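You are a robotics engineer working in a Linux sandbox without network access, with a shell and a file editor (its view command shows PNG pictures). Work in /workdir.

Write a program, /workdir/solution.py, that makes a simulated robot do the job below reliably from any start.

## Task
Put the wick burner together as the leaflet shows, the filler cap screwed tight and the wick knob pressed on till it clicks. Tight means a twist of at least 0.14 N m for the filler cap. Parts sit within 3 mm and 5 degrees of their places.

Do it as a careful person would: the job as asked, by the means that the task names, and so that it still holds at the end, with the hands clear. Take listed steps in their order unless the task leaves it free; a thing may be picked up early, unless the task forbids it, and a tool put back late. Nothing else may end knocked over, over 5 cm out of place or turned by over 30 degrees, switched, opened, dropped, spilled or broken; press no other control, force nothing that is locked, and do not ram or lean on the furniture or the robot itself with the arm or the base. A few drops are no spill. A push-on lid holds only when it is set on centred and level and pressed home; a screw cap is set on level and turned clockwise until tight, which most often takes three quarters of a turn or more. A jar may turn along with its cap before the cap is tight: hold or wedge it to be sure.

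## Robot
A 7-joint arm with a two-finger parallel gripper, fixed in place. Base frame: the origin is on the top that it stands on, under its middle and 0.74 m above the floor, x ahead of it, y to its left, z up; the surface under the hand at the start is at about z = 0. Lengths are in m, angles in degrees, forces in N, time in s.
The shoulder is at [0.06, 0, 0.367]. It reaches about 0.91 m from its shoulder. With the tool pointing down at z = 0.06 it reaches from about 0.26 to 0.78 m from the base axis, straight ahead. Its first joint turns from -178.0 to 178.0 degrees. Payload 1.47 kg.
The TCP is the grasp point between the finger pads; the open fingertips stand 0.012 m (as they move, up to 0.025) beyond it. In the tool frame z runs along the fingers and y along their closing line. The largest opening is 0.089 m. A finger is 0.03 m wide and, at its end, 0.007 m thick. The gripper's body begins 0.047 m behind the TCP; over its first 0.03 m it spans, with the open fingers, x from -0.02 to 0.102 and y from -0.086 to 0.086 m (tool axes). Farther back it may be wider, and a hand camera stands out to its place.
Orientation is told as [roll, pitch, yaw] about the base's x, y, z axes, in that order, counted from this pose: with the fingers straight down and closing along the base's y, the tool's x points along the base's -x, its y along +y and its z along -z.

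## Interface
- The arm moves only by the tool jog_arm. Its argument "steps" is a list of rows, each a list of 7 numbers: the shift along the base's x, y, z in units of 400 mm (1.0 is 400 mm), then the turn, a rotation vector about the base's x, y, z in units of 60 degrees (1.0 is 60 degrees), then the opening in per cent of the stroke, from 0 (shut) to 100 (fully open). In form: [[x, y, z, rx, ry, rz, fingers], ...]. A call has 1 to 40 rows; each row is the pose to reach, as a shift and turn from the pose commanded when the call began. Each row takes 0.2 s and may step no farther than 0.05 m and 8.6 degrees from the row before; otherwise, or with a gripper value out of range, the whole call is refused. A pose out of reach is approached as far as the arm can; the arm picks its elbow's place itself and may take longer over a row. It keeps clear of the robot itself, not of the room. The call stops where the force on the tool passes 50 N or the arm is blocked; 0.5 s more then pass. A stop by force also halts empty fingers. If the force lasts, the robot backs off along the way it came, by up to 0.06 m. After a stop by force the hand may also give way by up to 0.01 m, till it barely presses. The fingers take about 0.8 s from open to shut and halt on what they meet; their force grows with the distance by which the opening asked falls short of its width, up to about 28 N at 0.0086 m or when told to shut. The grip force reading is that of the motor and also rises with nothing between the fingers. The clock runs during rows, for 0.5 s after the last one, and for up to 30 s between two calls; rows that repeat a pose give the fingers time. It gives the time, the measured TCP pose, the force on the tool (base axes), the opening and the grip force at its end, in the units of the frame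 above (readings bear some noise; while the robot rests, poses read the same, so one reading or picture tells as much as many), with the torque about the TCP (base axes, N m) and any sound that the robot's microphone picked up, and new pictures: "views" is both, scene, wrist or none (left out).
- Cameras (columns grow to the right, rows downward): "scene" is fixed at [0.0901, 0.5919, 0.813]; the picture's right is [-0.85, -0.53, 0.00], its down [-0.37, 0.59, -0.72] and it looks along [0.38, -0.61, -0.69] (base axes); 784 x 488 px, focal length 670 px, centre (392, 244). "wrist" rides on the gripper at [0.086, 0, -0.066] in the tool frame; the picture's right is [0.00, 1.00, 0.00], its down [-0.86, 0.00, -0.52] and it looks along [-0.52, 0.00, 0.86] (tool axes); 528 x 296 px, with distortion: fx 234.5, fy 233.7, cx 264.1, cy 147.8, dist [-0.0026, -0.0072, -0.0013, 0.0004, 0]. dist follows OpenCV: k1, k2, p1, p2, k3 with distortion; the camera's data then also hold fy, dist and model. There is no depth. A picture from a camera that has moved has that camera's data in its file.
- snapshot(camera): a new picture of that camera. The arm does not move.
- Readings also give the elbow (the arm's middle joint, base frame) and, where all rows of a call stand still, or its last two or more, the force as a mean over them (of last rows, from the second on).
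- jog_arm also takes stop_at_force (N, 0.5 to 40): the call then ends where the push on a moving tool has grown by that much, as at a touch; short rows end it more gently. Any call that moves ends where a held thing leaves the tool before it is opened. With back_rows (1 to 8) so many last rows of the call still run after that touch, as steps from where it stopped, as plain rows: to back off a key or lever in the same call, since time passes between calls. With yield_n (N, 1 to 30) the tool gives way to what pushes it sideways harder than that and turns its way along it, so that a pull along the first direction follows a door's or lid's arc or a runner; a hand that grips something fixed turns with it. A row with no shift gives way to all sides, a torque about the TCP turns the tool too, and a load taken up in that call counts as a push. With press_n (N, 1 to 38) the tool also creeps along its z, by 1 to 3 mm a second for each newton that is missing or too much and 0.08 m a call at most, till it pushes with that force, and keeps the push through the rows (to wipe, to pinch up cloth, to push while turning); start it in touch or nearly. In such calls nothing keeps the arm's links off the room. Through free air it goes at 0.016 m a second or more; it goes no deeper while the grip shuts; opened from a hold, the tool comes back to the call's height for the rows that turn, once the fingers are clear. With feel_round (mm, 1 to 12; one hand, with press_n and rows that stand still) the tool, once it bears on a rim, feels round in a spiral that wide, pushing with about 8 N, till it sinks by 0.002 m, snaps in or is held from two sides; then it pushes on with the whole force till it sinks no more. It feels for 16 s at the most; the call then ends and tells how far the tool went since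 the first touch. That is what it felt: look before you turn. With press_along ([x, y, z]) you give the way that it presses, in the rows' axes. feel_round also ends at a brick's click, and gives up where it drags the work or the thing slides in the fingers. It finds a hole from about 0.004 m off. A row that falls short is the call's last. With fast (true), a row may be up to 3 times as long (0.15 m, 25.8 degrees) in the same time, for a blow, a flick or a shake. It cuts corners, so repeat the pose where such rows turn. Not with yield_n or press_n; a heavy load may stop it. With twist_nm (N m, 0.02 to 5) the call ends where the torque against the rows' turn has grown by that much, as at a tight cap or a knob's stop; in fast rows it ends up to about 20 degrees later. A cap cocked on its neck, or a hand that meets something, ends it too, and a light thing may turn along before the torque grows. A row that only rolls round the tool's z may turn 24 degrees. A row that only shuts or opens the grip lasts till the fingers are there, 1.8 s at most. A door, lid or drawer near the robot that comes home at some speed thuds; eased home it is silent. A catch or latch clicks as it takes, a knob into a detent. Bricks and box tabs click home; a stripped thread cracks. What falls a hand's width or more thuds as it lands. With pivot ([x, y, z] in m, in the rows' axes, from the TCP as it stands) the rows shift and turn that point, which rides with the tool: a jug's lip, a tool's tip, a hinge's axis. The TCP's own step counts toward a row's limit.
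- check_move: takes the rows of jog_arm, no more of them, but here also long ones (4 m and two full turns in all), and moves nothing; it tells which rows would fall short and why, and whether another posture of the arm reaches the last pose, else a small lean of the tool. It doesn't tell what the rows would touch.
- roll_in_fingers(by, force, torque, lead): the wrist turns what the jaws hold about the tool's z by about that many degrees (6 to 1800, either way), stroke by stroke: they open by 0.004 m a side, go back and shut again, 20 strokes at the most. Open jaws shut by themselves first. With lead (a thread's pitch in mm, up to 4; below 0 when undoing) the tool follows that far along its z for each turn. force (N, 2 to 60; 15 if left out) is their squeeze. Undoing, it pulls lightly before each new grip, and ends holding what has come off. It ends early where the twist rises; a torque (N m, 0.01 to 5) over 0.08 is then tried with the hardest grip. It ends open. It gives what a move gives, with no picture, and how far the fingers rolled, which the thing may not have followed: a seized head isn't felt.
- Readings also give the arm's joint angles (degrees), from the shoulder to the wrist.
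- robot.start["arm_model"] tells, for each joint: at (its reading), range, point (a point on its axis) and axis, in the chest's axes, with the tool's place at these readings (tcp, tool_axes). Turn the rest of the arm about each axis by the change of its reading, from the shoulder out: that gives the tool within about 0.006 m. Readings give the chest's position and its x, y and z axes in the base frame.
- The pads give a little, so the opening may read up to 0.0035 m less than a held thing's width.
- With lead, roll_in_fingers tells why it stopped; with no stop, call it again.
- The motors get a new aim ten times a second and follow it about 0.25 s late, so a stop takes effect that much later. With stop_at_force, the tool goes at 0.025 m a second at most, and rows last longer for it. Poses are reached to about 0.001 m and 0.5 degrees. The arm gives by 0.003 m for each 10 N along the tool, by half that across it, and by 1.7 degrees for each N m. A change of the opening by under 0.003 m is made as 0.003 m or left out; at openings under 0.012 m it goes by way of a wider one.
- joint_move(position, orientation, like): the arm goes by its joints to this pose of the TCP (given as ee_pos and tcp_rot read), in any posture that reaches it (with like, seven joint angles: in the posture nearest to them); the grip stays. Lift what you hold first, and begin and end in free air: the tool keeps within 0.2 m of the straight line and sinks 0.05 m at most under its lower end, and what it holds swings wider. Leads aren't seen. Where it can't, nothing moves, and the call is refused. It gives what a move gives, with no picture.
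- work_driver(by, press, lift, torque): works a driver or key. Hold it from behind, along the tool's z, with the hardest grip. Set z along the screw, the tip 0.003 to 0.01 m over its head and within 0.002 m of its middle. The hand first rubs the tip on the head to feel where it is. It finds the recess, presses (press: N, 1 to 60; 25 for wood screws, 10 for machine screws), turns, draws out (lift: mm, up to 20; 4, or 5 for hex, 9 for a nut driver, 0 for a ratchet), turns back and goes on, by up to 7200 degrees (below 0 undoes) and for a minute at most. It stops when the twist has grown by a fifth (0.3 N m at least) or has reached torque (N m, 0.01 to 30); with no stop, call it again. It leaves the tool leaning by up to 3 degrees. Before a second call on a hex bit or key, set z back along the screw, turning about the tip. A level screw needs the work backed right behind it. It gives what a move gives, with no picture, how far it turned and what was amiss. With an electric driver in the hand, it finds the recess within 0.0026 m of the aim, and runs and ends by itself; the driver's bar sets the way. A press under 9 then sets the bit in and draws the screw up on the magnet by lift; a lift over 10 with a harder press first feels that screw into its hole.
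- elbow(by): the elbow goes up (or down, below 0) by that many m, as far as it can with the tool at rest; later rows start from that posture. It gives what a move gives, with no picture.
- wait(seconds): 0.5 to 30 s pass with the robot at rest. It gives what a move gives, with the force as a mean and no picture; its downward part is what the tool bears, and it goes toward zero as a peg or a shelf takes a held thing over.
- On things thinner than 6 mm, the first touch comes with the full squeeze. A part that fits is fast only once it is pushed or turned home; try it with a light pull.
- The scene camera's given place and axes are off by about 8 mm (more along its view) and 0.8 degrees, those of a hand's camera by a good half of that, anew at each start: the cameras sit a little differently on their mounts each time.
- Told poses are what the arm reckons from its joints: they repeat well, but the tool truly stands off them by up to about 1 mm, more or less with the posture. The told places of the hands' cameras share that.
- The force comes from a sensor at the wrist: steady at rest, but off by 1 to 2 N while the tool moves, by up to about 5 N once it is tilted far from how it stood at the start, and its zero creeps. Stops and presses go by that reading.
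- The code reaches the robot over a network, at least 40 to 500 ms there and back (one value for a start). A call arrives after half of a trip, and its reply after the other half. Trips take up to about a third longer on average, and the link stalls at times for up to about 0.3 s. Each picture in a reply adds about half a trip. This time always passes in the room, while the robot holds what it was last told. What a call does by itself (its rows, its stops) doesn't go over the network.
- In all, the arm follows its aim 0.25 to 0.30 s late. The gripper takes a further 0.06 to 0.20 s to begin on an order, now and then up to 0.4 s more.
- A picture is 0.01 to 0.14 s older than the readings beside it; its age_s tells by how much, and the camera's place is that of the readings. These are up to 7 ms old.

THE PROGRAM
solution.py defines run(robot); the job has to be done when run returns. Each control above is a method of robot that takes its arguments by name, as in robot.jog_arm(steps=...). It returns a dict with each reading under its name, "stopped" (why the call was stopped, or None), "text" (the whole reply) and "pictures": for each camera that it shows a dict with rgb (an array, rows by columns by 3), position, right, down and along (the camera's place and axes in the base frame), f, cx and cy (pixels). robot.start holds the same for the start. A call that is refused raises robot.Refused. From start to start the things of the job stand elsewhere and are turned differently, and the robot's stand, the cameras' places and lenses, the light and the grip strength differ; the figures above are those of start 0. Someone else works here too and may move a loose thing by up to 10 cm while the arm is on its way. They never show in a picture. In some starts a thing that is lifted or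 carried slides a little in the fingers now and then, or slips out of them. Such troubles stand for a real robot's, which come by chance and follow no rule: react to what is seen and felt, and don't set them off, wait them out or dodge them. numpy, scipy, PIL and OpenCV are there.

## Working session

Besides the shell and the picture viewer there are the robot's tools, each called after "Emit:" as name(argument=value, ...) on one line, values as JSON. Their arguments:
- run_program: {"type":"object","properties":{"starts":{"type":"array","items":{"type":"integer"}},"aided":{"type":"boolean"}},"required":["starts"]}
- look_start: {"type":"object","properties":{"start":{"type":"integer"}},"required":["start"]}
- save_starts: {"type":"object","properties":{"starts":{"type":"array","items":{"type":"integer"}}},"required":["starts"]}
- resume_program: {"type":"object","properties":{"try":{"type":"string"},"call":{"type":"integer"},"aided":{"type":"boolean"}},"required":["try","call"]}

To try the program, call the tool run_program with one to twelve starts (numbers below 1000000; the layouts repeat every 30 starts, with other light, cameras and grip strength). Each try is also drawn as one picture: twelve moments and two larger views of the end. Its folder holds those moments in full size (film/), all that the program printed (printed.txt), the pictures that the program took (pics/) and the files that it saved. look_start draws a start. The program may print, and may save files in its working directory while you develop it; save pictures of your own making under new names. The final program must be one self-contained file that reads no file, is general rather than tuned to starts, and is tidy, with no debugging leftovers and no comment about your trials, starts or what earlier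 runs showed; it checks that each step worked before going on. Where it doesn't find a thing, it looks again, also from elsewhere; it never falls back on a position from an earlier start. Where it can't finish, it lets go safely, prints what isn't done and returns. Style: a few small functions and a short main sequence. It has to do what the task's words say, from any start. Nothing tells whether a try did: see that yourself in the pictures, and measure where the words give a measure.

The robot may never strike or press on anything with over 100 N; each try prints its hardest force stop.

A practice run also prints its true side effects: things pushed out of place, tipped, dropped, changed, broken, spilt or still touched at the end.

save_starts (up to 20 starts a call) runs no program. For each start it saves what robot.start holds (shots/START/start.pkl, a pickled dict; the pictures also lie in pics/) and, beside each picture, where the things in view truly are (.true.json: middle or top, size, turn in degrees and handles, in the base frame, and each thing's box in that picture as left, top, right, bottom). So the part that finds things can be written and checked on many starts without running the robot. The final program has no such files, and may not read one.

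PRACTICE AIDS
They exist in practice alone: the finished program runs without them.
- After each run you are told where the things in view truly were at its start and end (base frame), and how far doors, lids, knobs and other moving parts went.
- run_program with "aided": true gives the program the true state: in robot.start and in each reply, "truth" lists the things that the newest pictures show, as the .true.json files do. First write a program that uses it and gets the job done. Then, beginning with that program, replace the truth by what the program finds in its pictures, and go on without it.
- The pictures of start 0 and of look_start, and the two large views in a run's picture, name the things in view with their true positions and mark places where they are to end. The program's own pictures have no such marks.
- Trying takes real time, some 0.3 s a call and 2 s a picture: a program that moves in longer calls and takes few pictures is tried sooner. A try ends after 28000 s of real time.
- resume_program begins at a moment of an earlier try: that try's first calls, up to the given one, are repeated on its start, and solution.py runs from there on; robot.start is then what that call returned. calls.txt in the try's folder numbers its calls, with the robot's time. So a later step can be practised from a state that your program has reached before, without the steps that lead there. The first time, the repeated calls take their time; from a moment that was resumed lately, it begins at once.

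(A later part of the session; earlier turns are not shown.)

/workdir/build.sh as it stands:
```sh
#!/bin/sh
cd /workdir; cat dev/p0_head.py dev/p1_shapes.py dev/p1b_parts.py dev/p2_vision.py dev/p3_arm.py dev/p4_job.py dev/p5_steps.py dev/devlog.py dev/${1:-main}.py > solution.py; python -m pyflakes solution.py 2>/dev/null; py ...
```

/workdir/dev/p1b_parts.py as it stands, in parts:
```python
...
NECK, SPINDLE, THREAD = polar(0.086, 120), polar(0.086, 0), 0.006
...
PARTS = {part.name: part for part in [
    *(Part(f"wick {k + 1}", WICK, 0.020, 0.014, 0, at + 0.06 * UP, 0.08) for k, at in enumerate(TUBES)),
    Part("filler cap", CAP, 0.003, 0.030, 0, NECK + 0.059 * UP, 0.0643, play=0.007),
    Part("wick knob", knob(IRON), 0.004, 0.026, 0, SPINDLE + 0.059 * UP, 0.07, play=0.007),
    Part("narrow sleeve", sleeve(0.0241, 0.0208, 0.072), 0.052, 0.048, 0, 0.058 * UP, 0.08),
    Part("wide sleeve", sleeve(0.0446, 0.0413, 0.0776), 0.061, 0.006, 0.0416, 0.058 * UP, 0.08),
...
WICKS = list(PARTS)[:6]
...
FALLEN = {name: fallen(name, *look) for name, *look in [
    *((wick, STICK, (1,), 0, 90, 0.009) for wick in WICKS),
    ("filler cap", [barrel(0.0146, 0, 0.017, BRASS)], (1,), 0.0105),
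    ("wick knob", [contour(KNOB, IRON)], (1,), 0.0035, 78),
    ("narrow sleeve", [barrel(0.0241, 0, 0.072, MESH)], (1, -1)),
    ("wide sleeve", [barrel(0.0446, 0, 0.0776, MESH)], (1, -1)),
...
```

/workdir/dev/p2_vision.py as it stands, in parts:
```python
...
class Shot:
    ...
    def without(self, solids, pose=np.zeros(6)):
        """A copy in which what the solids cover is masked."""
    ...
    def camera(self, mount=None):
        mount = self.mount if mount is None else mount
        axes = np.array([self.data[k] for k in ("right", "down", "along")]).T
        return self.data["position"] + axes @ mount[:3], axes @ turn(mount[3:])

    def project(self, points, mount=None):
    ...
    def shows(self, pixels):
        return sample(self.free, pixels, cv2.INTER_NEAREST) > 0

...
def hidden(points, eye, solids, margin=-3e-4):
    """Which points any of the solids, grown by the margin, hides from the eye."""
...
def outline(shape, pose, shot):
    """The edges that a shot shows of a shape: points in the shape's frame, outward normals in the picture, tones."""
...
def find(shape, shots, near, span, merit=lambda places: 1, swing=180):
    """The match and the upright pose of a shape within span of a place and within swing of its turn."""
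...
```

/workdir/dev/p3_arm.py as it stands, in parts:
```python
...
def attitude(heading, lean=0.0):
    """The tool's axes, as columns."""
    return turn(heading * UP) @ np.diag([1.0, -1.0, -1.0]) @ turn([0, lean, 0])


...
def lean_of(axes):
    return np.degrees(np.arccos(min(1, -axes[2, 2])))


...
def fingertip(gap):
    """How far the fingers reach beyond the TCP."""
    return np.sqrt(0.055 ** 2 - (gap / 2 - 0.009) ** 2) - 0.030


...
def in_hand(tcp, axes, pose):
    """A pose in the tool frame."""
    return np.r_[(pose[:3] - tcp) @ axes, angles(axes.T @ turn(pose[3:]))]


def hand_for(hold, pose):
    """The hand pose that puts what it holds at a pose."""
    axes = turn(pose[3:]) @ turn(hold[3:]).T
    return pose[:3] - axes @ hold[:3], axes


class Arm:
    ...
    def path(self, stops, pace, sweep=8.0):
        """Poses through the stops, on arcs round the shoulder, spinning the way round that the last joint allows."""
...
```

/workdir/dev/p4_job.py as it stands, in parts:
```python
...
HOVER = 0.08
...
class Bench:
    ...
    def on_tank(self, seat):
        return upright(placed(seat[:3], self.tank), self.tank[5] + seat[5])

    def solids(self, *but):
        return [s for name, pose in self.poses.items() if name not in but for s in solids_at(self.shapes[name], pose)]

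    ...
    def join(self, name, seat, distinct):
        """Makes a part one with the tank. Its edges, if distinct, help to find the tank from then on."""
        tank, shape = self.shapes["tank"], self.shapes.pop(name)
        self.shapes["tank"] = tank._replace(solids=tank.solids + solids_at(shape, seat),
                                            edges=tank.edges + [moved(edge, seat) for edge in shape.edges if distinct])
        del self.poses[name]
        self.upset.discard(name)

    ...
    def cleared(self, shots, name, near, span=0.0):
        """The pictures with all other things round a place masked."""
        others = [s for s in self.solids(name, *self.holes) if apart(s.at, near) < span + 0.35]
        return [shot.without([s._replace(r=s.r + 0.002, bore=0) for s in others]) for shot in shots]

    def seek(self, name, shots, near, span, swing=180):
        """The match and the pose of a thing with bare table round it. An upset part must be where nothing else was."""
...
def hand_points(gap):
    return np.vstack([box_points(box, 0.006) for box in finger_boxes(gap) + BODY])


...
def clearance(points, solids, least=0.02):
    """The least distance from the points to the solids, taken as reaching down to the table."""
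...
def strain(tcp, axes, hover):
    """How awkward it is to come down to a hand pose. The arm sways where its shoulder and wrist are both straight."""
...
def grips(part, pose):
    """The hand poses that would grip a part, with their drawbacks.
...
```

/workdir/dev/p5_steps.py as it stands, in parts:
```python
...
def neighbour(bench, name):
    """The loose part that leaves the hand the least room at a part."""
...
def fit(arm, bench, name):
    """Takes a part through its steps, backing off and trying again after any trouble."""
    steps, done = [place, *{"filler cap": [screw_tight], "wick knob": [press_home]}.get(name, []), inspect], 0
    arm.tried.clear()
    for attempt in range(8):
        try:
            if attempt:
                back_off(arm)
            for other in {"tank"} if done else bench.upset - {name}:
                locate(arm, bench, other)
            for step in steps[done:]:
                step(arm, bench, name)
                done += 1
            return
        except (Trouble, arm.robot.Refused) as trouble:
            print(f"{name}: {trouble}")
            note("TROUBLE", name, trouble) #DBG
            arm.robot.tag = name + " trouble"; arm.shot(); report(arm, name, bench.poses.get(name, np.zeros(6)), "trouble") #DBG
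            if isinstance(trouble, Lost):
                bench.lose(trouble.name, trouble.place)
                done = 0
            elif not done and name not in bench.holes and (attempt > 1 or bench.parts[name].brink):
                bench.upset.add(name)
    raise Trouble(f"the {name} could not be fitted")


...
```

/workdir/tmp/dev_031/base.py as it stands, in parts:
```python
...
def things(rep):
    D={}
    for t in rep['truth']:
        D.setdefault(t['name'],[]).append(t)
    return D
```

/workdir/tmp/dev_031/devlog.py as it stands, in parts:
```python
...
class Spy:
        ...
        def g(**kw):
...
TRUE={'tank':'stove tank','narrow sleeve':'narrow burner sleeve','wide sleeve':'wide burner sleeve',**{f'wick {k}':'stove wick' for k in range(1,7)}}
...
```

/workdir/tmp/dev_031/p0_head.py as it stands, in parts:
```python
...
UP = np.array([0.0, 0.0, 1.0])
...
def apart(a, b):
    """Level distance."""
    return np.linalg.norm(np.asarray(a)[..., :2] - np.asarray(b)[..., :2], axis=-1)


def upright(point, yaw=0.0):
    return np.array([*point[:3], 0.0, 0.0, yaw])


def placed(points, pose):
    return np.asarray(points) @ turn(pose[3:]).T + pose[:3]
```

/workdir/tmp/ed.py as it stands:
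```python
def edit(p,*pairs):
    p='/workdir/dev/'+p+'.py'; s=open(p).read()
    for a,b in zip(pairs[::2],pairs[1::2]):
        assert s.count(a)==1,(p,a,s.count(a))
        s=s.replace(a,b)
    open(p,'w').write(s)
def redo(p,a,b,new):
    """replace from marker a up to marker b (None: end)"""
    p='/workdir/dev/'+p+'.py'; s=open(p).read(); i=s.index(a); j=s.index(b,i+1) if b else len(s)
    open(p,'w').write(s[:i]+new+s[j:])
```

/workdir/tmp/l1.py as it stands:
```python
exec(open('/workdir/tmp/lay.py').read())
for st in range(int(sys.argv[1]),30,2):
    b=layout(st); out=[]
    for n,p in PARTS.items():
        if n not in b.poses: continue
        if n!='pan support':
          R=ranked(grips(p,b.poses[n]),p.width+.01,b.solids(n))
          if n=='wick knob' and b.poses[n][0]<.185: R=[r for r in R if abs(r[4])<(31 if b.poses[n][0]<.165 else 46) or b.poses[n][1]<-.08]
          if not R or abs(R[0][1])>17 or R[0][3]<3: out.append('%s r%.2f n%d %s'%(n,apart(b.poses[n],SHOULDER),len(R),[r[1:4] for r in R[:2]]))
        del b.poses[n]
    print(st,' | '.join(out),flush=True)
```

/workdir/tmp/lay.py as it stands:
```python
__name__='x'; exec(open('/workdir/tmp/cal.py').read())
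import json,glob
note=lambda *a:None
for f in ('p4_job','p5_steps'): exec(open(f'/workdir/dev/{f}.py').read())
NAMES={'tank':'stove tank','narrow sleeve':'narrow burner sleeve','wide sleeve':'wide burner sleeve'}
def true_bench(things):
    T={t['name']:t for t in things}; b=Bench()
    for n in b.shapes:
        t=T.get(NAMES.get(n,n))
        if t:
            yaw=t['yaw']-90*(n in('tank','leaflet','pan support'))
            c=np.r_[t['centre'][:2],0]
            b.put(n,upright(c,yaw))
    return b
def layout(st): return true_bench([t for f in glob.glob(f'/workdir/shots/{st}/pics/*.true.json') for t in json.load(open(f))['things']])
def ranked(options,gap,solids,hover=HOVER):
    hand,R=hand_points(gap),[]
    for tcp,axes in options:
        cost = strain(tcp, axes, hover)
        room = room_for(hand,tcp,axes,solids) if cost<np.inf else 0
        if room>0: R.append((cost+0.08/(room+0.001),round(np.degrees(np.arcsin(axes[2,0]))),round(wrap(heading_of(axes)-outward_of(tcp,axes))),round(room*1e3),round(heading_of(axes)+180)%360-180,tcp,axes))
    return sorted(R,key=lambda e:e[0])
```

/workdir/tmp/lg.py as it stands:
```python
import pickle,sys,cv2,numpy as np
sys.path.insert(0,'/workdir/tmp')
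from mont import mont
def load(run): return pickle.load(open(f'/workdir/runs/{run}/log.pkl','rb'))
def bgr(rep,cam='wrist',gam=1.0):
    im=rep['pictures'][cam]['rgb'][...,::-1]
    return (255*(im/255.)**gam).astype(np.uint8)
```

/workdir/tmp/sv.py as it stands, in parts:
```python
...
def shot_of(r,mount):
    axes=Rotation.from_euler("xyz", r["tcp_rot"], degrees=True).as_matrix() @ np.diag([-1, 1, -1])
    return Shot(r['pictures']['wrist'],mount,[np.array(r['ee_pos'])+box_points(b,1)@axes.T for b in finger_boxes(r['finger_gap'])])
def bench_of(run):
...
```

```bash
cd /workdir; cat tmp/ly.py; echo ----; cat tmp/ex0.py; echo ----; cat tmp/ex1.py; echo ---; cat tmp/nv.sh; cat tmp/zoom.py
```

```text
import sys,glob,pickle; sys.path.insert(0,'/workdir/tmp')
from sv import *
def episodes(runs,name,every,tilt=90):
    tn=TRUE.get(name,name)
    for run in runs:
        b,T,L,m=bench_of(run); K={}; k=0
        for t,r in L:
            if not(isinstance(r,dict) and 'call' in r): continue
            th=things(r); K.update(th)
            x=[x for x in th.get(tn,[]) if abs(x['tilt']-tilt)<15 and 0<x['centre'][2]<.07 and (x['centre'][2]<.05 or 'shield' in tn)]
            if not x or not (t.endswith('above') or t=='scan'): continue
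            s=shot_of(r,m); c=np.array(x[0]['centre'])
            if not s.shows(s.project(c[None,None]))[0,0]: continue
            k+=1
            if k%every: continue
            b.poses={'tank':upright([*K['stove tank'][0]['centre'][:2],0],K['stove tank'][0]['yaw']-90),'leaflet':b.poses['leaflet']}
            for o in [*PARTS,'wick holder']:
                on=TRUE.get(o,o)
                if o!=name and o not in WICKS and on in K and K[on][0]['foot_top_z'][0]<.01: b.poses[o]=upright([*K[on][0]['centre'][:2],0],K[on][0]['yaw'] if o=='wick holder' else 0)
            if hidden(c[None],s.camera()[0],b.solids(),0)[0]: continue
            yield run,r['call'],t,b,s,upright([*c[:2],0],x[0]['yaw'])
def judge(b,name,s,pose,shape):
    b.shapes[name]=shape
    t,p=b.seek(name,[s],pose,.006)
    b.shapes['x']=Shape([Solid(extent(shape)+.002,0,shape.solids[0].z1+.003)],[]); b.poses['x']=pose
    f,q=b.seek(name,[s],pose,.2); del b.poses['x']
    return t,f,1e3*apart(p,pose),wrap(p[5]-pose[5],180)
if __name__=='__main__':
    name=sys.argv[1]; runs=sys.argv[3:]
    tones={'dark':DARK,'mesh':MESH,'m+steel':MESH-BRASS,'m+2iron':MESH/2+2*IRON,'m-2b':MESH/2-2*BRASS}
    print(list(tones))
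    for run,call,t,b,s,pose in episodes(runs,name,int(sys.argv[2])):
        print(run[:3],run[9:],call,t[-5:],'%.2f'%np.linalg.norm(s.camera()[0]-pose[:3]),' | '.join('%.2f/%.2f %2.0f %3.0f'%judge(b,name,s,pose,fallen(name,tone)[0].shape._replace(period=180)) for tone in tones.values()),flush=True)
----
# collect examine episodes
import sys,glob,pickle; sys.path.insert(0,'/workdir/tmp')
from sv import *
E=[]
for d in sorted(glob.glob('/workdir/runs/02[789]_*')+glob.glob('/workdir/runs/03*_*')):
    run=d.split('/')[-1]
    try: L=load(run)
    except Exception: continue
    m=[r for t,r in L if t=='mount'][0]; P=[(t,r) for t,r in L if isinstance(r,dict) and 'call' in r]
    for i,(t,r) in enumerate(P):
        for n,w,p,_ in r.get('est',[]):
            if w.startswith('examined'):
                j=i
                while not any(e[1].startswith('above') for e in P[j][1].get('est',[])): j-=1
                R=[r for _,r in P[j:i+1]]; tn=TRUE.get(n,n); T=[things(r)[tn][0] for r in R if tn in things(r)]
                K={}
                for _,q in P[:i+1]: K.update(things(q))
                near=[e[2] for e in R[0]['est'] if e[1].startswith('above')][0]
                tank=[e[2] for _,q in P for e in q.get('est',[]) if e[1]=='calibrated'][0]
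                E.append((run,r['call'],n,R,m,T[-1] if T else None,near,K,tank))
pickle.dump(E,open('/workdir/tmp/ex.pkl','wb')); print(len(E))
----
import sys,glob,pickle; sys.path.insert(0,'/workdir/tmp')
from sv import *
E=pickle.load(open('/workdir/tmp/ex.pkl','rb'))
def shots_for(e):
    run,call,n,R,m,T,near,K,tank=e; sol=solids_at(TANK,tank)
    for o in PARTS:
        tn=TRUE.get(o,o)
        if o!=n and o not in WICKS and tn in K and K[tn][0]['foot_top_z'][0]<.01 and K[tn][0]['tilt']<10: sol+=solids_at(PARTS[o].shape,upright([*K[tn][0]['centre'][:2],0]))
    sol=[s._replace(r=s.r+.002,bore=0) for s in sol if apart(s.at,near)<.3]
    return [shot_of(r,m).without(sol) for r in R]
if __name__=='__main__':
  for e in E:
    run,call,n,R,m,T,near,K,tank=e
    if n!=sys.argv[1]: continue
    S=shots_for(e); st,(ly,inv)=PARTS[n],FALLEN[n]; L=ly.shape._replace(period=360)
    a,pa=find(st.shape,S[1:] or S,near,.016); b,pb=find(L,S[1:] or S,near,.016)
    one=lambda sh,p:[spot(sh,[s],p,.002)[0] for s in S]
    oa,ob,oc=one(st.shape,pa),one(L,pb),one(L,upright(pb,pb[5]+180))
    print(run[:3],run[9:],call,'tilt',T and T['tilt'],len(S)-1,'| joint %.2f %.2f'%(a,b),'| each %.2f %.2f %.2f'%(np.mean(oa[1:]),np.mean(ob[1:]),np.mean(oc[1:])),'top %.2f %.2f'%(oa[0],ob[0]),'| yaw %.0f'%wrap(pb[5]),'hole',*['%.2f'%match(h,p,S[1:],slack=.0005)[0] for h,p in((ly.hole,pb),(ly.hole,upright(pb,pb[5]+180)),(inv.hole,pa))])
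---
#!/bin/sh
# nv.sh run [from-pattern] : compact notes
sed -n "/${2:-.}/,\$p" runs/$1/notes.txt | grep -v "   ? \|changed by as much\|lifted by\|! \['stops so far[^']*'\]\| gap \|aside by" | sed 's/np.float64//g; s/ t[0-9]* / /; s/  */ /g; s/posture \[[^]]*\]//; s/true-est//' | cut -c1-${3:-130}
# zoom.py run "truth name" half calls : zoomed crops round a thing
import sys; sys.path.insert(0,'/workdir/tmp')
from sv import *
ims=[]
for a in sys.argv[3:]:
    run,cs=a.split(':'); L=load(run); m=[r for t,r in L if t=='mount'][0]; h=int(sys.argv[2])
    for c in cs.split(','):
        t,r=min([(t,r) for t,r in L if isinstance(r,dict) and 'call' in r],key=lambda e:abs(e[1]['call']-int(c)))
        T=sorted(things(r).get(sys.argv[1],[]),key=lambda t:-t["tilt"])
        if not T: continue
        px=shot_of(r,m).project(np.array(T[0]['centre']))
        im=cv2.getRectSubPix(np.ascontiguousarray(bgr(r,gam=.6)),(2*h,2*h),tuple(map(float,px)))
        im=cv2.resize(im,(260,260),interpolation=cv2.INTER_CUBIC); cv2.putText(im,'#%d t%d y%d'%(r['call'],T[0]['tilt'],T[0]['yaw']),(3,12),0,.45,(0,255,255),1); ims.append(im)
n=min(6,len(ims))
while len(ims)%n: ims.append(ims[0]*0)
cv2.imwrite('/workdir/tmp/a.png',np.vstack([np.hstack(ims[k:k+n]) for k in range(0,len(ims),n)]))
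```

```bash
cd /workdir && cat tmp/cal.py | head -30; cat tmp/sv.py; python - <<'E'
exec(open('tmp/ed.py').read())
edit('p5_steps',"elif not done and name not in bench.holes and (attempt > 1 or bench.parts[name].brink):","elif not done and (attempt > 1 or bench.parts[name].brink):")
s=open('tmp/lay.py').read()
s=s.replace("for tcp,axes in options:\n        cost = strain(tcp, axes, hover)","for tcp,axes,*dr in options:\n        cost = strain(tcp, axes, hover)+sum(dr)").replace("if room>0:","if room>0.001:")
open('tmp/lay.py','w').write(s)
E
(timeout 500 python tmp/l1.py 0 > tmp/o0.txt 2>&1 &  timeout 500 python tmp/l1.py 1 > tmp/o1.txt 2>&1; wait); sort -n tmp/o0.txt tmp/o1.txt | cut -c1-260
```

```text
import sys; sys.path.insert(0,'/workdir/tmp')
from lg import *
for f in ('p0_head','p1_shapes','p1b_parts','p2_vision','p3_arm'): exec(open(f'/workdir/dev/{f}.py').read())
def axes_of(r): return Rotation.from_euler("xyz", r["tcp_rot"], degrees=True).as_matrix() @ np.diag([-1, 1, -1])
def mkshot(r,mount): return Shot(r['pictures']['wrist'],mount,[np.array(r['ee_pos'])+box_points(b,1)@axes_of(r).T for b in finger_boxes(r['finger_gap'])])
def tr(r,n): return [x for x in r['truth'] if x['name']==n]
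def show(shape,pose,shot,sc=3,half=None,gam=0.7,tr=True):
    im=cv2.resize((255*(shot.data['rgb'][...,::-1]/255.)**gam).astype(np.uint8),None,fx=sc,fy=sc,interpolation=cv2.INTER_CUBIC)
    pts,n,t=outline(shape,pose,shot); u=shot.project(placed(pts,pose))
    im[cv2.resize(shot.free,None,fx=sc,fy=sc,interpolation=cv2.INTER_NEAREST)==0,0]=160
    for q in (u+0.5)*sc-0.5: cv2.circle(im,(int(round(q[0])),int(round(q[1]))),1,(0,0,255),-1)
    if tr:
        for q in (trace(shape,pose,shot,1.5)[2]+0.5)*sc-0.5: cv2.circle(im,(int(round(q[0])),int(round(q[1]))),1,(0,255,0),-1)
    if half:
        c=np.clip(((u.min(0)+u.max(0))/2).astype(int),half,np.array(shot.free.shape[::-1])-half); im=im[max(0,(c[1]-half)*sc):(c[1]+half)*sc,max(0,(c[0]-half)*sc):(c[0]+half)*sc]
    return im
FLAT=[[.01,0,0,0,0,0],[0,.01,0,0,0,0],[0,0,0,0,0,5]]
FREE=np.diag([.01,.01,.01,2,2,5])
np.set_printoptions(suppress=True,linewidth=200,precision=4)
if __name__=='__main__':
  import time
  for run in ('008_start0','008_start17'):
    L=load(run); rs=[r for t,r in L if t in('tank','first')]
    mount=np.zeros(6); shots=[mkshot(r,mount) for r in rs]; P=[]
    for r,s in zip(rs,shots):
        t=tr(r,'stove tank')[0]; t0=time.time()
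        sc,p=search(TANK,[s],np.r_[t['centre'][:2],0],0.03,0.002,[t['yaw']-90])[0]
        p=refine(TANK,p,[s],FREE); P.append(p)
        print(t['centre'],t['yaw']-90,round(sc,2),p,match(TANK,p,[s]),round(time.time()-t0,2))
    pts=np.vstack([TUBES+0.08*UP,POSTS+0.06*UP,POSTS+0.15*UP])
# offline: true vs best false score of every part in the saved scans
import sys,glob,re; sys.path.insert(0,'/workdir/tmp')
from lg import *
exec(open('/workdir/solution.py').read())
def shot_of(r,mount):
    axes=Rotation.from_euler("xyz", r["tcp_rot"], degrees=True).as_matrix() @ np.diag([-1, 1, -1])
    return Shot(r['pictures']['wrist'],mount,[np.array(r['ee_pos'])+box_points(b,1)@axes.T for b in finger_boxes(r['finger_gap'])])
def bench_of(run):
    L=load(run); mount=[r for t,r in L if t=='mount'][0]; b=Bench()
    est=[e for t,r in L if isinstance(r,dict) for e in r.get('est',[])]
    b.put('tank',[e[2] for e in est if e[1]=='calibrated'][0])
    b.shots=[shot_of(r,mount) for t,r in L if t=='scan'][:5]
    rings=[s.project(b.tank[:3]+polar(0.16,np.arange(0,360,3))[None]) for s in b.shots]
    b.hue=np.median(np.vstack([s.hue(r)[s.shows(r)] for s,r in zip(b.shots,rings)]),0)
    b.put('leaflet',[e[2] for e in est if e[0]=='leaflet'][0])
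    T={}
    for t,r in L[:14]:
        if isinstance(r,dict): T.update(things(r))
    return b,T,L,mount
def what(T,q):
    d,n=min((apart(t['centre'],q),n) for n in T for t in T[n])
    return '('+(n[:9] if d<.05 else '%.2f,%.2f'%tuple(q[:2]))+')'
if __name__=='__main__':
  for d in sorted(glob.glob('/workdir/runs/02[56]_*'))[int(sys.argv[1])::2]:
    run=d.split('/')[-1]; b,T,L,m=bench_of(run); out=[]
    for name in ("wind shield","filler cap","pan support","flame spreader","wick holder","wide sleeve","narrow sleeve","wick knob"):
        c=np.array(T[TRUE.get(name,name)][0]['centre'])
        s,p=b.seek(name,b.shots,upright(c),0.02)
        b.shapes['x']=Shape([Solid(extent(b.shapes[name])+.004,0,max(z.z1 for z in b.shapes[name].solids)+.003)],[]); b.poses['x']=p
        f,q=b.seek(name,b.shots,b.tank,0.55); del b.poses['x']
        b.put(name,p); out.append('%s %.2f/%.2f%s'%(name.split()[name.startswith(('wi','pan','f')) and name!='wide sleeve'][:4],s,f,what(T,q) if f>.7*s else ''))
    print(run,' '.join(out),flush=True)
0 wick knob r0.15 n141 [(-22, -1, 15), (-22, 5, 15)]
1 wick knob r0.18 n30 [(-22, 47, 3), (-28, 43, 4)]
2 filler cap r0.80 n93 [(24, 0, 15), (24, -11, 15)] | wick knob r0.17 n0 []
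3 wick knob r0.15 n226 [(-22, -7, 10), (-22, -1, 7)]
4 wick knob r0.14 n208 [(-22, 0, 18), (-22, 5, 18)]
5 
6 filler cap r0.82 n33 [(35, 1, 15), (35, -12, 15)] | wick knob r0.16 n49 [(-28, -44, 5), (30, -136, 7)]
7 filler cap r0.79 n62 [(24, -17, 10), (24, 7, 5)] | wick knob r0.16 n11 [(-34, -45, 5), (35, 135, 5)]
8 filler cap r0.79 n100 [(24, -5, 15), (24, 7, 15)] | wick knob r0.13 n107 [(-22, -8, 16), (-28, -17, 18)]
9 wick knob r0.10 n8 [(-28, 1, 8), (-28, 6, 4)]
10 filler cap r0.83 n23 [(35, -1, 15), (35, 11, 15)] | wick knob r0.13 n87 [(-28, -26, 18), (-28, -21, 10)]
11 filler cap r0.79 n101 [(24, 2, 15), (24, -10, 15)]
12 
13 
14 
15 wick knob r0.10 n16 [(-28, 2, 4), (-28, -3, 4)]
16 filler cap r0.83 n25 [(35, 4, 15), (35, -9, 15)]
17 wick knob r0.10 n0 []
18 wick knob r0.16 n27 [(-34, -44, 16), (30, 138, 5)]
19 filler cap r0.82 n34 [(30, 4, 12), (30, -8, 11)] | wick knob r0.13 n168 [(-22, 2, 18), (-22, -3, 15)]
20 filler cap r0.79 n99 [(24, 0, 15), (24, 11, 15)] | wick knob r0.10 n11 [(-28, -2, 4), (-28, 2, 4)]
21 filler cap r0.81 n61 [(30, -1, 15), (30, 12, 15)] | wick knob r0.14 n88 [(-22, 16, 7), (-22, 10, 5)]
22 wick knob r0.12 n3 [(-34, -23, 3), (-34, -23, 3)]
23 wick knob r0.11 n31 [(-28, 7, 18), (-28, 2, 8)]
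24 filler cap r0.80 n57 [(24, 0, 15), (24, -11, 15)] | wick knob r0.15 n145 [(-22, 7, 10), (-22, 13, 13)]
25 wick knob r0.16 n265 [(-22, -2, 18), (-22, 4, 18)]
26 wick knob r0.13 n77 [(-22, 10, 15), (-22, 4, 7)]
27 filler cap r0.83 n31 [(35, -2, 15), (35, 10, 15)]
28 
29 filler cap r0.83 n18 [(35, -5, 15), (35, 8, 15)] | wick knob r0.15 n85 [(24, 150, 9), (-28, -33, 17)]
```

```bash
cd /workdir && cat > tmp/l4.py <<'E'
exec(open('/workdir/tmp/lay.py').read())
for st in (2,17,7,22,9):
    b=layout(st)
    for n in [*WICKS,'filler cap']: b.poses.pop(n,None)
    try: o=neighbour(b,'wick knob')
    except Trouble as t: o=str(t)
    p=PARTS['wick knob']; R0=ranked(grips(p,b.poses['wick knob']),p.width+.01,b.solids('wick knob'))
    R=ranked(grips(p,b.poses['wick knob']),p.width+.01,b.solids('wick knob',o))
    print(st,o,len(R0),len(R),[r[1:4] for r in R[:3]])
    if o in PARTS:
        R=ranked(grips(PARTS[o],b.poses[o]),PARTS[o].width+.01,b.solids(o)); print('   grips of it',len(R),[r[1:4] for r in R[:3]])
# seats
for st in (0,6,12,22,13,27):
    b=layout(st); out=[]
    for n in list(b.poses):
        if n not in('tank','leaflet'): del b.poses[n]
    for n,p in PARTS.items():
        tcp,axes,_=[g for g in grips(p,upright(np.zeros(3))) if lean_of(g[1])<1 and not g[2]][0]
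        hold=in_hand(tcp,axes,upright(np.zeros(3)))
        opts=[hand_for(hold,b.on_tank(upright(p.seat,y))+upright(.002*UP)) for y in p.ways]
        R=ranked(opts,p.width+.006,b.solids(n),HOVER+.03)
        out.append('%s:%d/%d'%(n[-6:],len(R),max([r[3] for r in R],default=0)))
        if n=='filler cap':
            tcp = placed(NECK, b.tank) + (0.063 + fingertip(0.03)) * UP
            hand=hand_points(.037); free=[h for h in b.outward+np.arange(-150,151,5) if clearance(tcp+hand@attitude(h).T,b.solids(n))>.005]
            end,*_,start=max(np.split(free,np.flatnonzero(np.diff(free)>6)+1),key=len); out.append('sector %d'%(start-end))
        b.poses[n]=0; b.join(n,upright(p.seat),False)
    print(st,*out)
E
timeout 550 python tmp/l4.py
```

```text
2 wind shield 0 282 [(-22, -1, 18), (-22, 5, 18), (-22, -7, 18)]
   grips of it 374 [(0, -83, 20), (0, 80, 20), (-8, 1, 20)]
17 wind shield 27 79 [(-28, -2, 18), (-28, 2, 18), (-34, -2, 18)]
   grips of it 362 [(-8, -2, 20), (-8, -4, 20), (-8, 5, 20)]
7 wind shield 11 264 [(-22, 0, 18), (-22, 6, 18), (-22, -6, 18)]
   grips of it 397 [(0, 83, 20), (0, -80, 20), (0, -88, 20)]
22 wind shield 30 141 [(-28, 2, 18), (-28, -3, 18), (-28, 7, 18)]
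   grips of it 353 [(-8, 1, 20), (-8, 3, 20), (-8, -6, 20)]
9 wind shield 35 75 [(-28, -3, 18), (-28, -7, 18), (-28, 1, 8)]
   grips of it 380 [(-8, 0, 20), (-8, 3, 20), (-8, -5, 20)]
0 wick 1:12/3 wick 2:13/3 wick 3:16/3 wick 4:17/3 wick 5:14/3 wick 6:15/3 er cap:24/8 sector 60 k knob:27/13 sleeve:31/11 sleeve:22/5 reader:31/10 shield:22/2 upport:2/19
6 wick 1:12/3 wick 2:12/3 wick 3:16/3 wick 4:17/3 wick 5:15/3 wick 6:15/3 er cap:24/8 sector 60 k knob:26/13 sleeve:31/11 sleeve:22/5 reader:31/10 shield:22/2 upport:2/19
12 wick 1:14/3 wick 2:17/3 wick 3:17/3 wick 4:15/3 wick 5:12/3 wick 6:12/3 er cap:23/8 sector 60 k knob:28/13 sleeve:31/11 sleeve:23/5 reader:31/10 shield:23/2 upport:3/19
22 wick 1:12/3 wick 2:14/3 wick 3:17/3 wick 4:17/3 wick 5:14/3 wick 6:15/3 er cap:24/8 sector 60 k knob:27/13 sleeve:31/11 sleeve:22/5 reader:31/10 shield:22/2 upport:2/19
13 wick 1:15/3 wick 2:17/3 wick 3:17/3 wick 4:14/3 wick 5:12/3 wick 6:12/3 er cap:23/8 sector 60 k knob:28/13 sleeve:31/11 sleeve:24/5 reader:31/10 shield:24/2 upport:3/19
27 wick 1:12/3 wick 2:14/3 wick 3:17/3 wick 4:17/3 wick 5:14/3 wick 6:14/3 er cap:23/8 sector 60 k knob:27/13 sleeve:31/11 sleeve:22/5 reader:31/10 shield:22/2 upport:2/19
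```

```bash
cd /workdir && ./build.sh && cat > tmp/ls1.py <<'E'
# lost-part search on saved scans: ls1.py run name
import sys; sys.path.insert(0,'/workdir/tmp')
from sv import *
import time
run,name=sys.argv[1:3]; tn=TRUE.get(name,name)
b,T,L,m=bench_of(run); P=[(t,r) for t,r in L if isinstance(r,dict) and 'call' in r]
def set_poses(K):
    for o in [*PARTS,'wick holder']:
        on=TRUE.get(o,o); b.poses.pop(o,None)
        if o not in WICKS and on in K and K[on][0]['foot_top_z'][0]<.01 and K[on][0]['tilt']<10: b.poses[o]=upright([*K[on][0]['centre'][:2],0],K[on][0]['yaw'] if o=='wick holder' else 0)
K={}
for t,r in P[:25]: K.update(things(r))
set_poses(K); b.before=[s.without(b.solids()) for s in b.shots]; b.holes={}
b.upset={name}; K={}; scans=[]; k=0
for t,r in P:
    K.update(things(r)); x=[x for x in K.get(tn,[]) if x['tilt']>60 and x['centre'][2]<.07]
    if not x: continue
    c=np.array(x[0]['centre']); set_poses(K); b.poses['tank']=upright([*K['stove tank'][0]['centre'][:2],0],K['stove tank'][0]['yaw']-90); s=shot_of(r,m); t0=time.time()
    if t=='scan':
        scans.append(s)
        if len(scans)==5:
            sc,p=b.seek(name,scans,b.tank,.6); scans=[]; print(r['call'],'scan %.2f off %.0f'%(sc,1e3*apart(p,c)),'true %.2f'%b.seek(name,scans or b.shots,upright(c),.01)[0] if 0 else '','%.0fs'%(time.time()-t0),flush=True)
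    elif t.endswith('above') and s.shows(s.project(c[None,None]))[0,0] and k<6:
        k+=1; sc,p=b.seek(name,[s],upright(c+[.05,.05,0]),.3); print(r['call'],t,'%.2f off %.0f yaw %.0f'%(sc,1e3*apart(p,c),p[5]),x[0]['yaw'],'hidden',hidden(c[None],s.camera()[0],b.solids(),0)[0],'true %.2f'%b.seek(name,[s],upright(c),.006)[0],'%.0fs'%(time.time()-t0),flush=True)
E
ls runs | tail -14; (timeout 560 python tmp/ls1.py 031_start140 "narrow sleeve" > tmp/o0.txt 2>&1 & (timeout 280 python tmp/ls1.py 031_start137 "wick 6"; timeout 280 python tmp/ls1.py 031_start141 "wick 6") > tmp/o1.txt 2>&1; wait); cat tmp/o0.txt; echo; cat tmp/o1.txt
```

```text
030_start130
030_start131
031_start132
031_start133
031_start134
031_start135
031_start136
031_start137
031_start138
031_start139
031_start140
031_start141
031_start142
031_start143
468 narrow sleeve above 0.34 off 35 yaw -65 -152.0 hidden False true 0.14 2s
480 narrow sleeve above 0.24 off 120 yaw 0 -152.0 hidden False true 0.14 2s
483 narrow sleeve above 0.25 off 91 yaw -44 -152.0 hidden False true 0.12 1s
487 narrow sleeve above 0.31 off 334 yaw 0 -152.0 hidden False true 0.31 2s
492 wide sleeve above 0.35 off 334 yaw 0 -152.0 hidden False true 0.16 2s
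509 narrow sleeve above 0.31 off 24 yaw -58 -152.0 hidden False true 0.21 1s

210 wick holder above 0.23 off 379 yaw 0 -119.0 hidden True true 0.00 3s
221 wick holder above 0.37 off 3 yaw -113 -119.0 hidden False true 0.37 3s
241 wick holder above 0.24 off 378 yaw 0 -119.0 hidden True true 0.00 3s
253 wick holder above 0.39 off 3 yaw -114 -119.0 hidden False true 0.39 3s
233 wick holder above 0.45 off 27 yaw 0 87.0 hidden False true 0.31 3s
257 wick holder above 0.45 off 11 yaw 0 87.0 hidden False true 0.40 3s
268 wick holder above 0.43 off 26 yaw 0 87.0 hidden False true 0.32 2s
305 wick holder above 0.49 off 13 yaw 0 87.0 hidden False true 0.41 3s
```

```bash
cd /workdir && cat > tmp/ls2.py <<'E'
import sys; sys.path.insert(0,'/workdir/tmp')
from sv import *
ims=[]
for a in sys.argv[1:]:
    run,name,cs=a.split(':'); tn=TRUE.get(name,name)
    b,T,L,m=bench_of(run); P=[(t,r) for t,r in L if isinstance(r,dict) and 'call' in r]
    def set_poses(K):
        for o in [*PARTS,'wick holder']:
            on=TRUE.get(o,o); b.poses.pop(o,None)
            if o not in WICKS and on in K and K[on][0]['foot_top_z'][0]<.01 and K[on][0]['tilt']<10: b.poses[o]=upright([*K[on][0]['centre'][:2],0],K[on][0]['yaw'] if o=='wick holder' else 0)
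    K={}
    for t,r in P[:25]: K.update(things(r))
    set_poses(K); b.before=[s.without(b.solids()) for s in b.shots]; b.holes={}; b.upset={name}; K={}
    for t,r in P:
        K.update(things(r))
        if str(r['call']) not in cs.split(','): continue
        x=[x for x in K.get(tn,[]) if x['tilt']>60 and x['centre'][2]<.07]; c=np.array(x[0]['centre']); set_poses(K); b.poses['tank']=upright([*K['stove tank'][0]['centre'][:2],0],K['stove tank'][0]['yaw']-90)
        s=shot_of(r,m); sc=b.cleared([s],name,upright(c),.1)[0]
        im=bgr(r,gam=.6).copy(); im[sc.free==0,0]=200; im=cv2.resize(im,None,fx=2,fy=2,interpolation=cv2.INTER_CUBIC)
        for sh,col in ((PARTS[name].shape,(0,0,255)),(FALLEN[name][0].shape,(0,255,0))):
            f,p=find(sh,[sc],upright(c*[1,1,0]),.03); print(run,r['call'],'%.2f'%f,p,c,x[0]['yaw'])
            for q in sc.project(placed(outline(sh,p,sc)[0],p))*2+.5: cv2.circle(im,(int(q[0]),int(q[1])),1,col,-1)
        h=100 if 'wick' not in name else 50
        im=cv2.getRectSubPix(im,(2*h*2,2*h*2),tuple(map(float,2*s.project(c)))); ims.append(cv2.resize(im,(400,400)))
n=min(4,len(ims))
while len(ims)%n: ims.append(ims[0]*0)
cv2.imwrite('/workdir/tmp/a.png',np.vstack([np.hstack(ims[k:k+n]) for k in range(0,len(ims),n)]))
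E
python tmp/ls2.py "031_start140:narrow sleeve:468,483,487,509" "031_start141:wick 6:233,257" "031_start137:wick 6:221,253"
```

```text
031_start140 468 0.30 [ 0.5793 -0.3229  0.      0.      0.      0.    ] [ 0.587 -0.339  0.024] -152.0
031_start140 468 0.57 [ 0.5917 -0.3384  0.      0.      0.     25.291 ] [ 0.587 -0.339  0.024] -152.0
031_start140 483 0.04 [ 0.56  -0.335  0.     0.     0.     0.   ] [ 0.587 -0.339  0.024] -152.0
031_start140 483 0.42 [  0.6091  -0.3423   0.       0.       0.     -22.4667] [ 0.587 -0.339  0.024] -152.0
031_start140 487 0.24 [ 0.5768 -0.334   0.      0.      0.      0.    ] [ 0.587 -0.339  0.024] -152.0
031_start140 487 0.48 [ 0.5881 -0.338   0.      0.      0.     30.9086] [ 0.587 -0.339  0.024] -152.0
031_start140 509 0.24 [ 0.5861 -0.3154  0.      0.      0.      0.    ] [ 0.587 -0.339  0.024] -152.0
031_start140 509 0.53 [ 0.5986 -0.3538  0.      0.      0.     28.7965] [ 0.587 -0.339  0.024] -152.0
031_start141 233 0.45 [0.5065 0.0343 0.     0.     0.     0.    ] [0.521 0.012 0.007] 87.0
031_start141 233 0.56 [ 0.5221  0.0136  0.      0.      0.     90.0814] [0.521 0.012 0.007] 87.0
031_start141 257 0.45 [0.5152 0.0217 0.     0.     0.     0.    ] [0.521 0.012 0.007] 87.0
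031_start141 257 0.61 [ 0.521   0.0145  0.      0.      0.     91.1308] [0.521 0.012 0.007] 87.0
031_start137 221 0.17 [ 0.5227 -0.1556  0.      0.      0.      0.    ] [ 0.53  -0.186  0.007] -119.0
031_start137 221 0.57 [   0.5296   -0.1869    0.       -0.       -0.     -120.7006] [ 0.53  -0.186  0.007] -119.0
031_start137 253 0.44 [ 0.5288 -0.1612  0.      0.      0.      0.    ] [ 0.53  -0.186  0.007] -119.0
031_start137 253 0.59 [   0.5287   -0.1888    0.       -0.       -0.     -114.3013] [ 0.53  -0.186  0.007] -119.0
```

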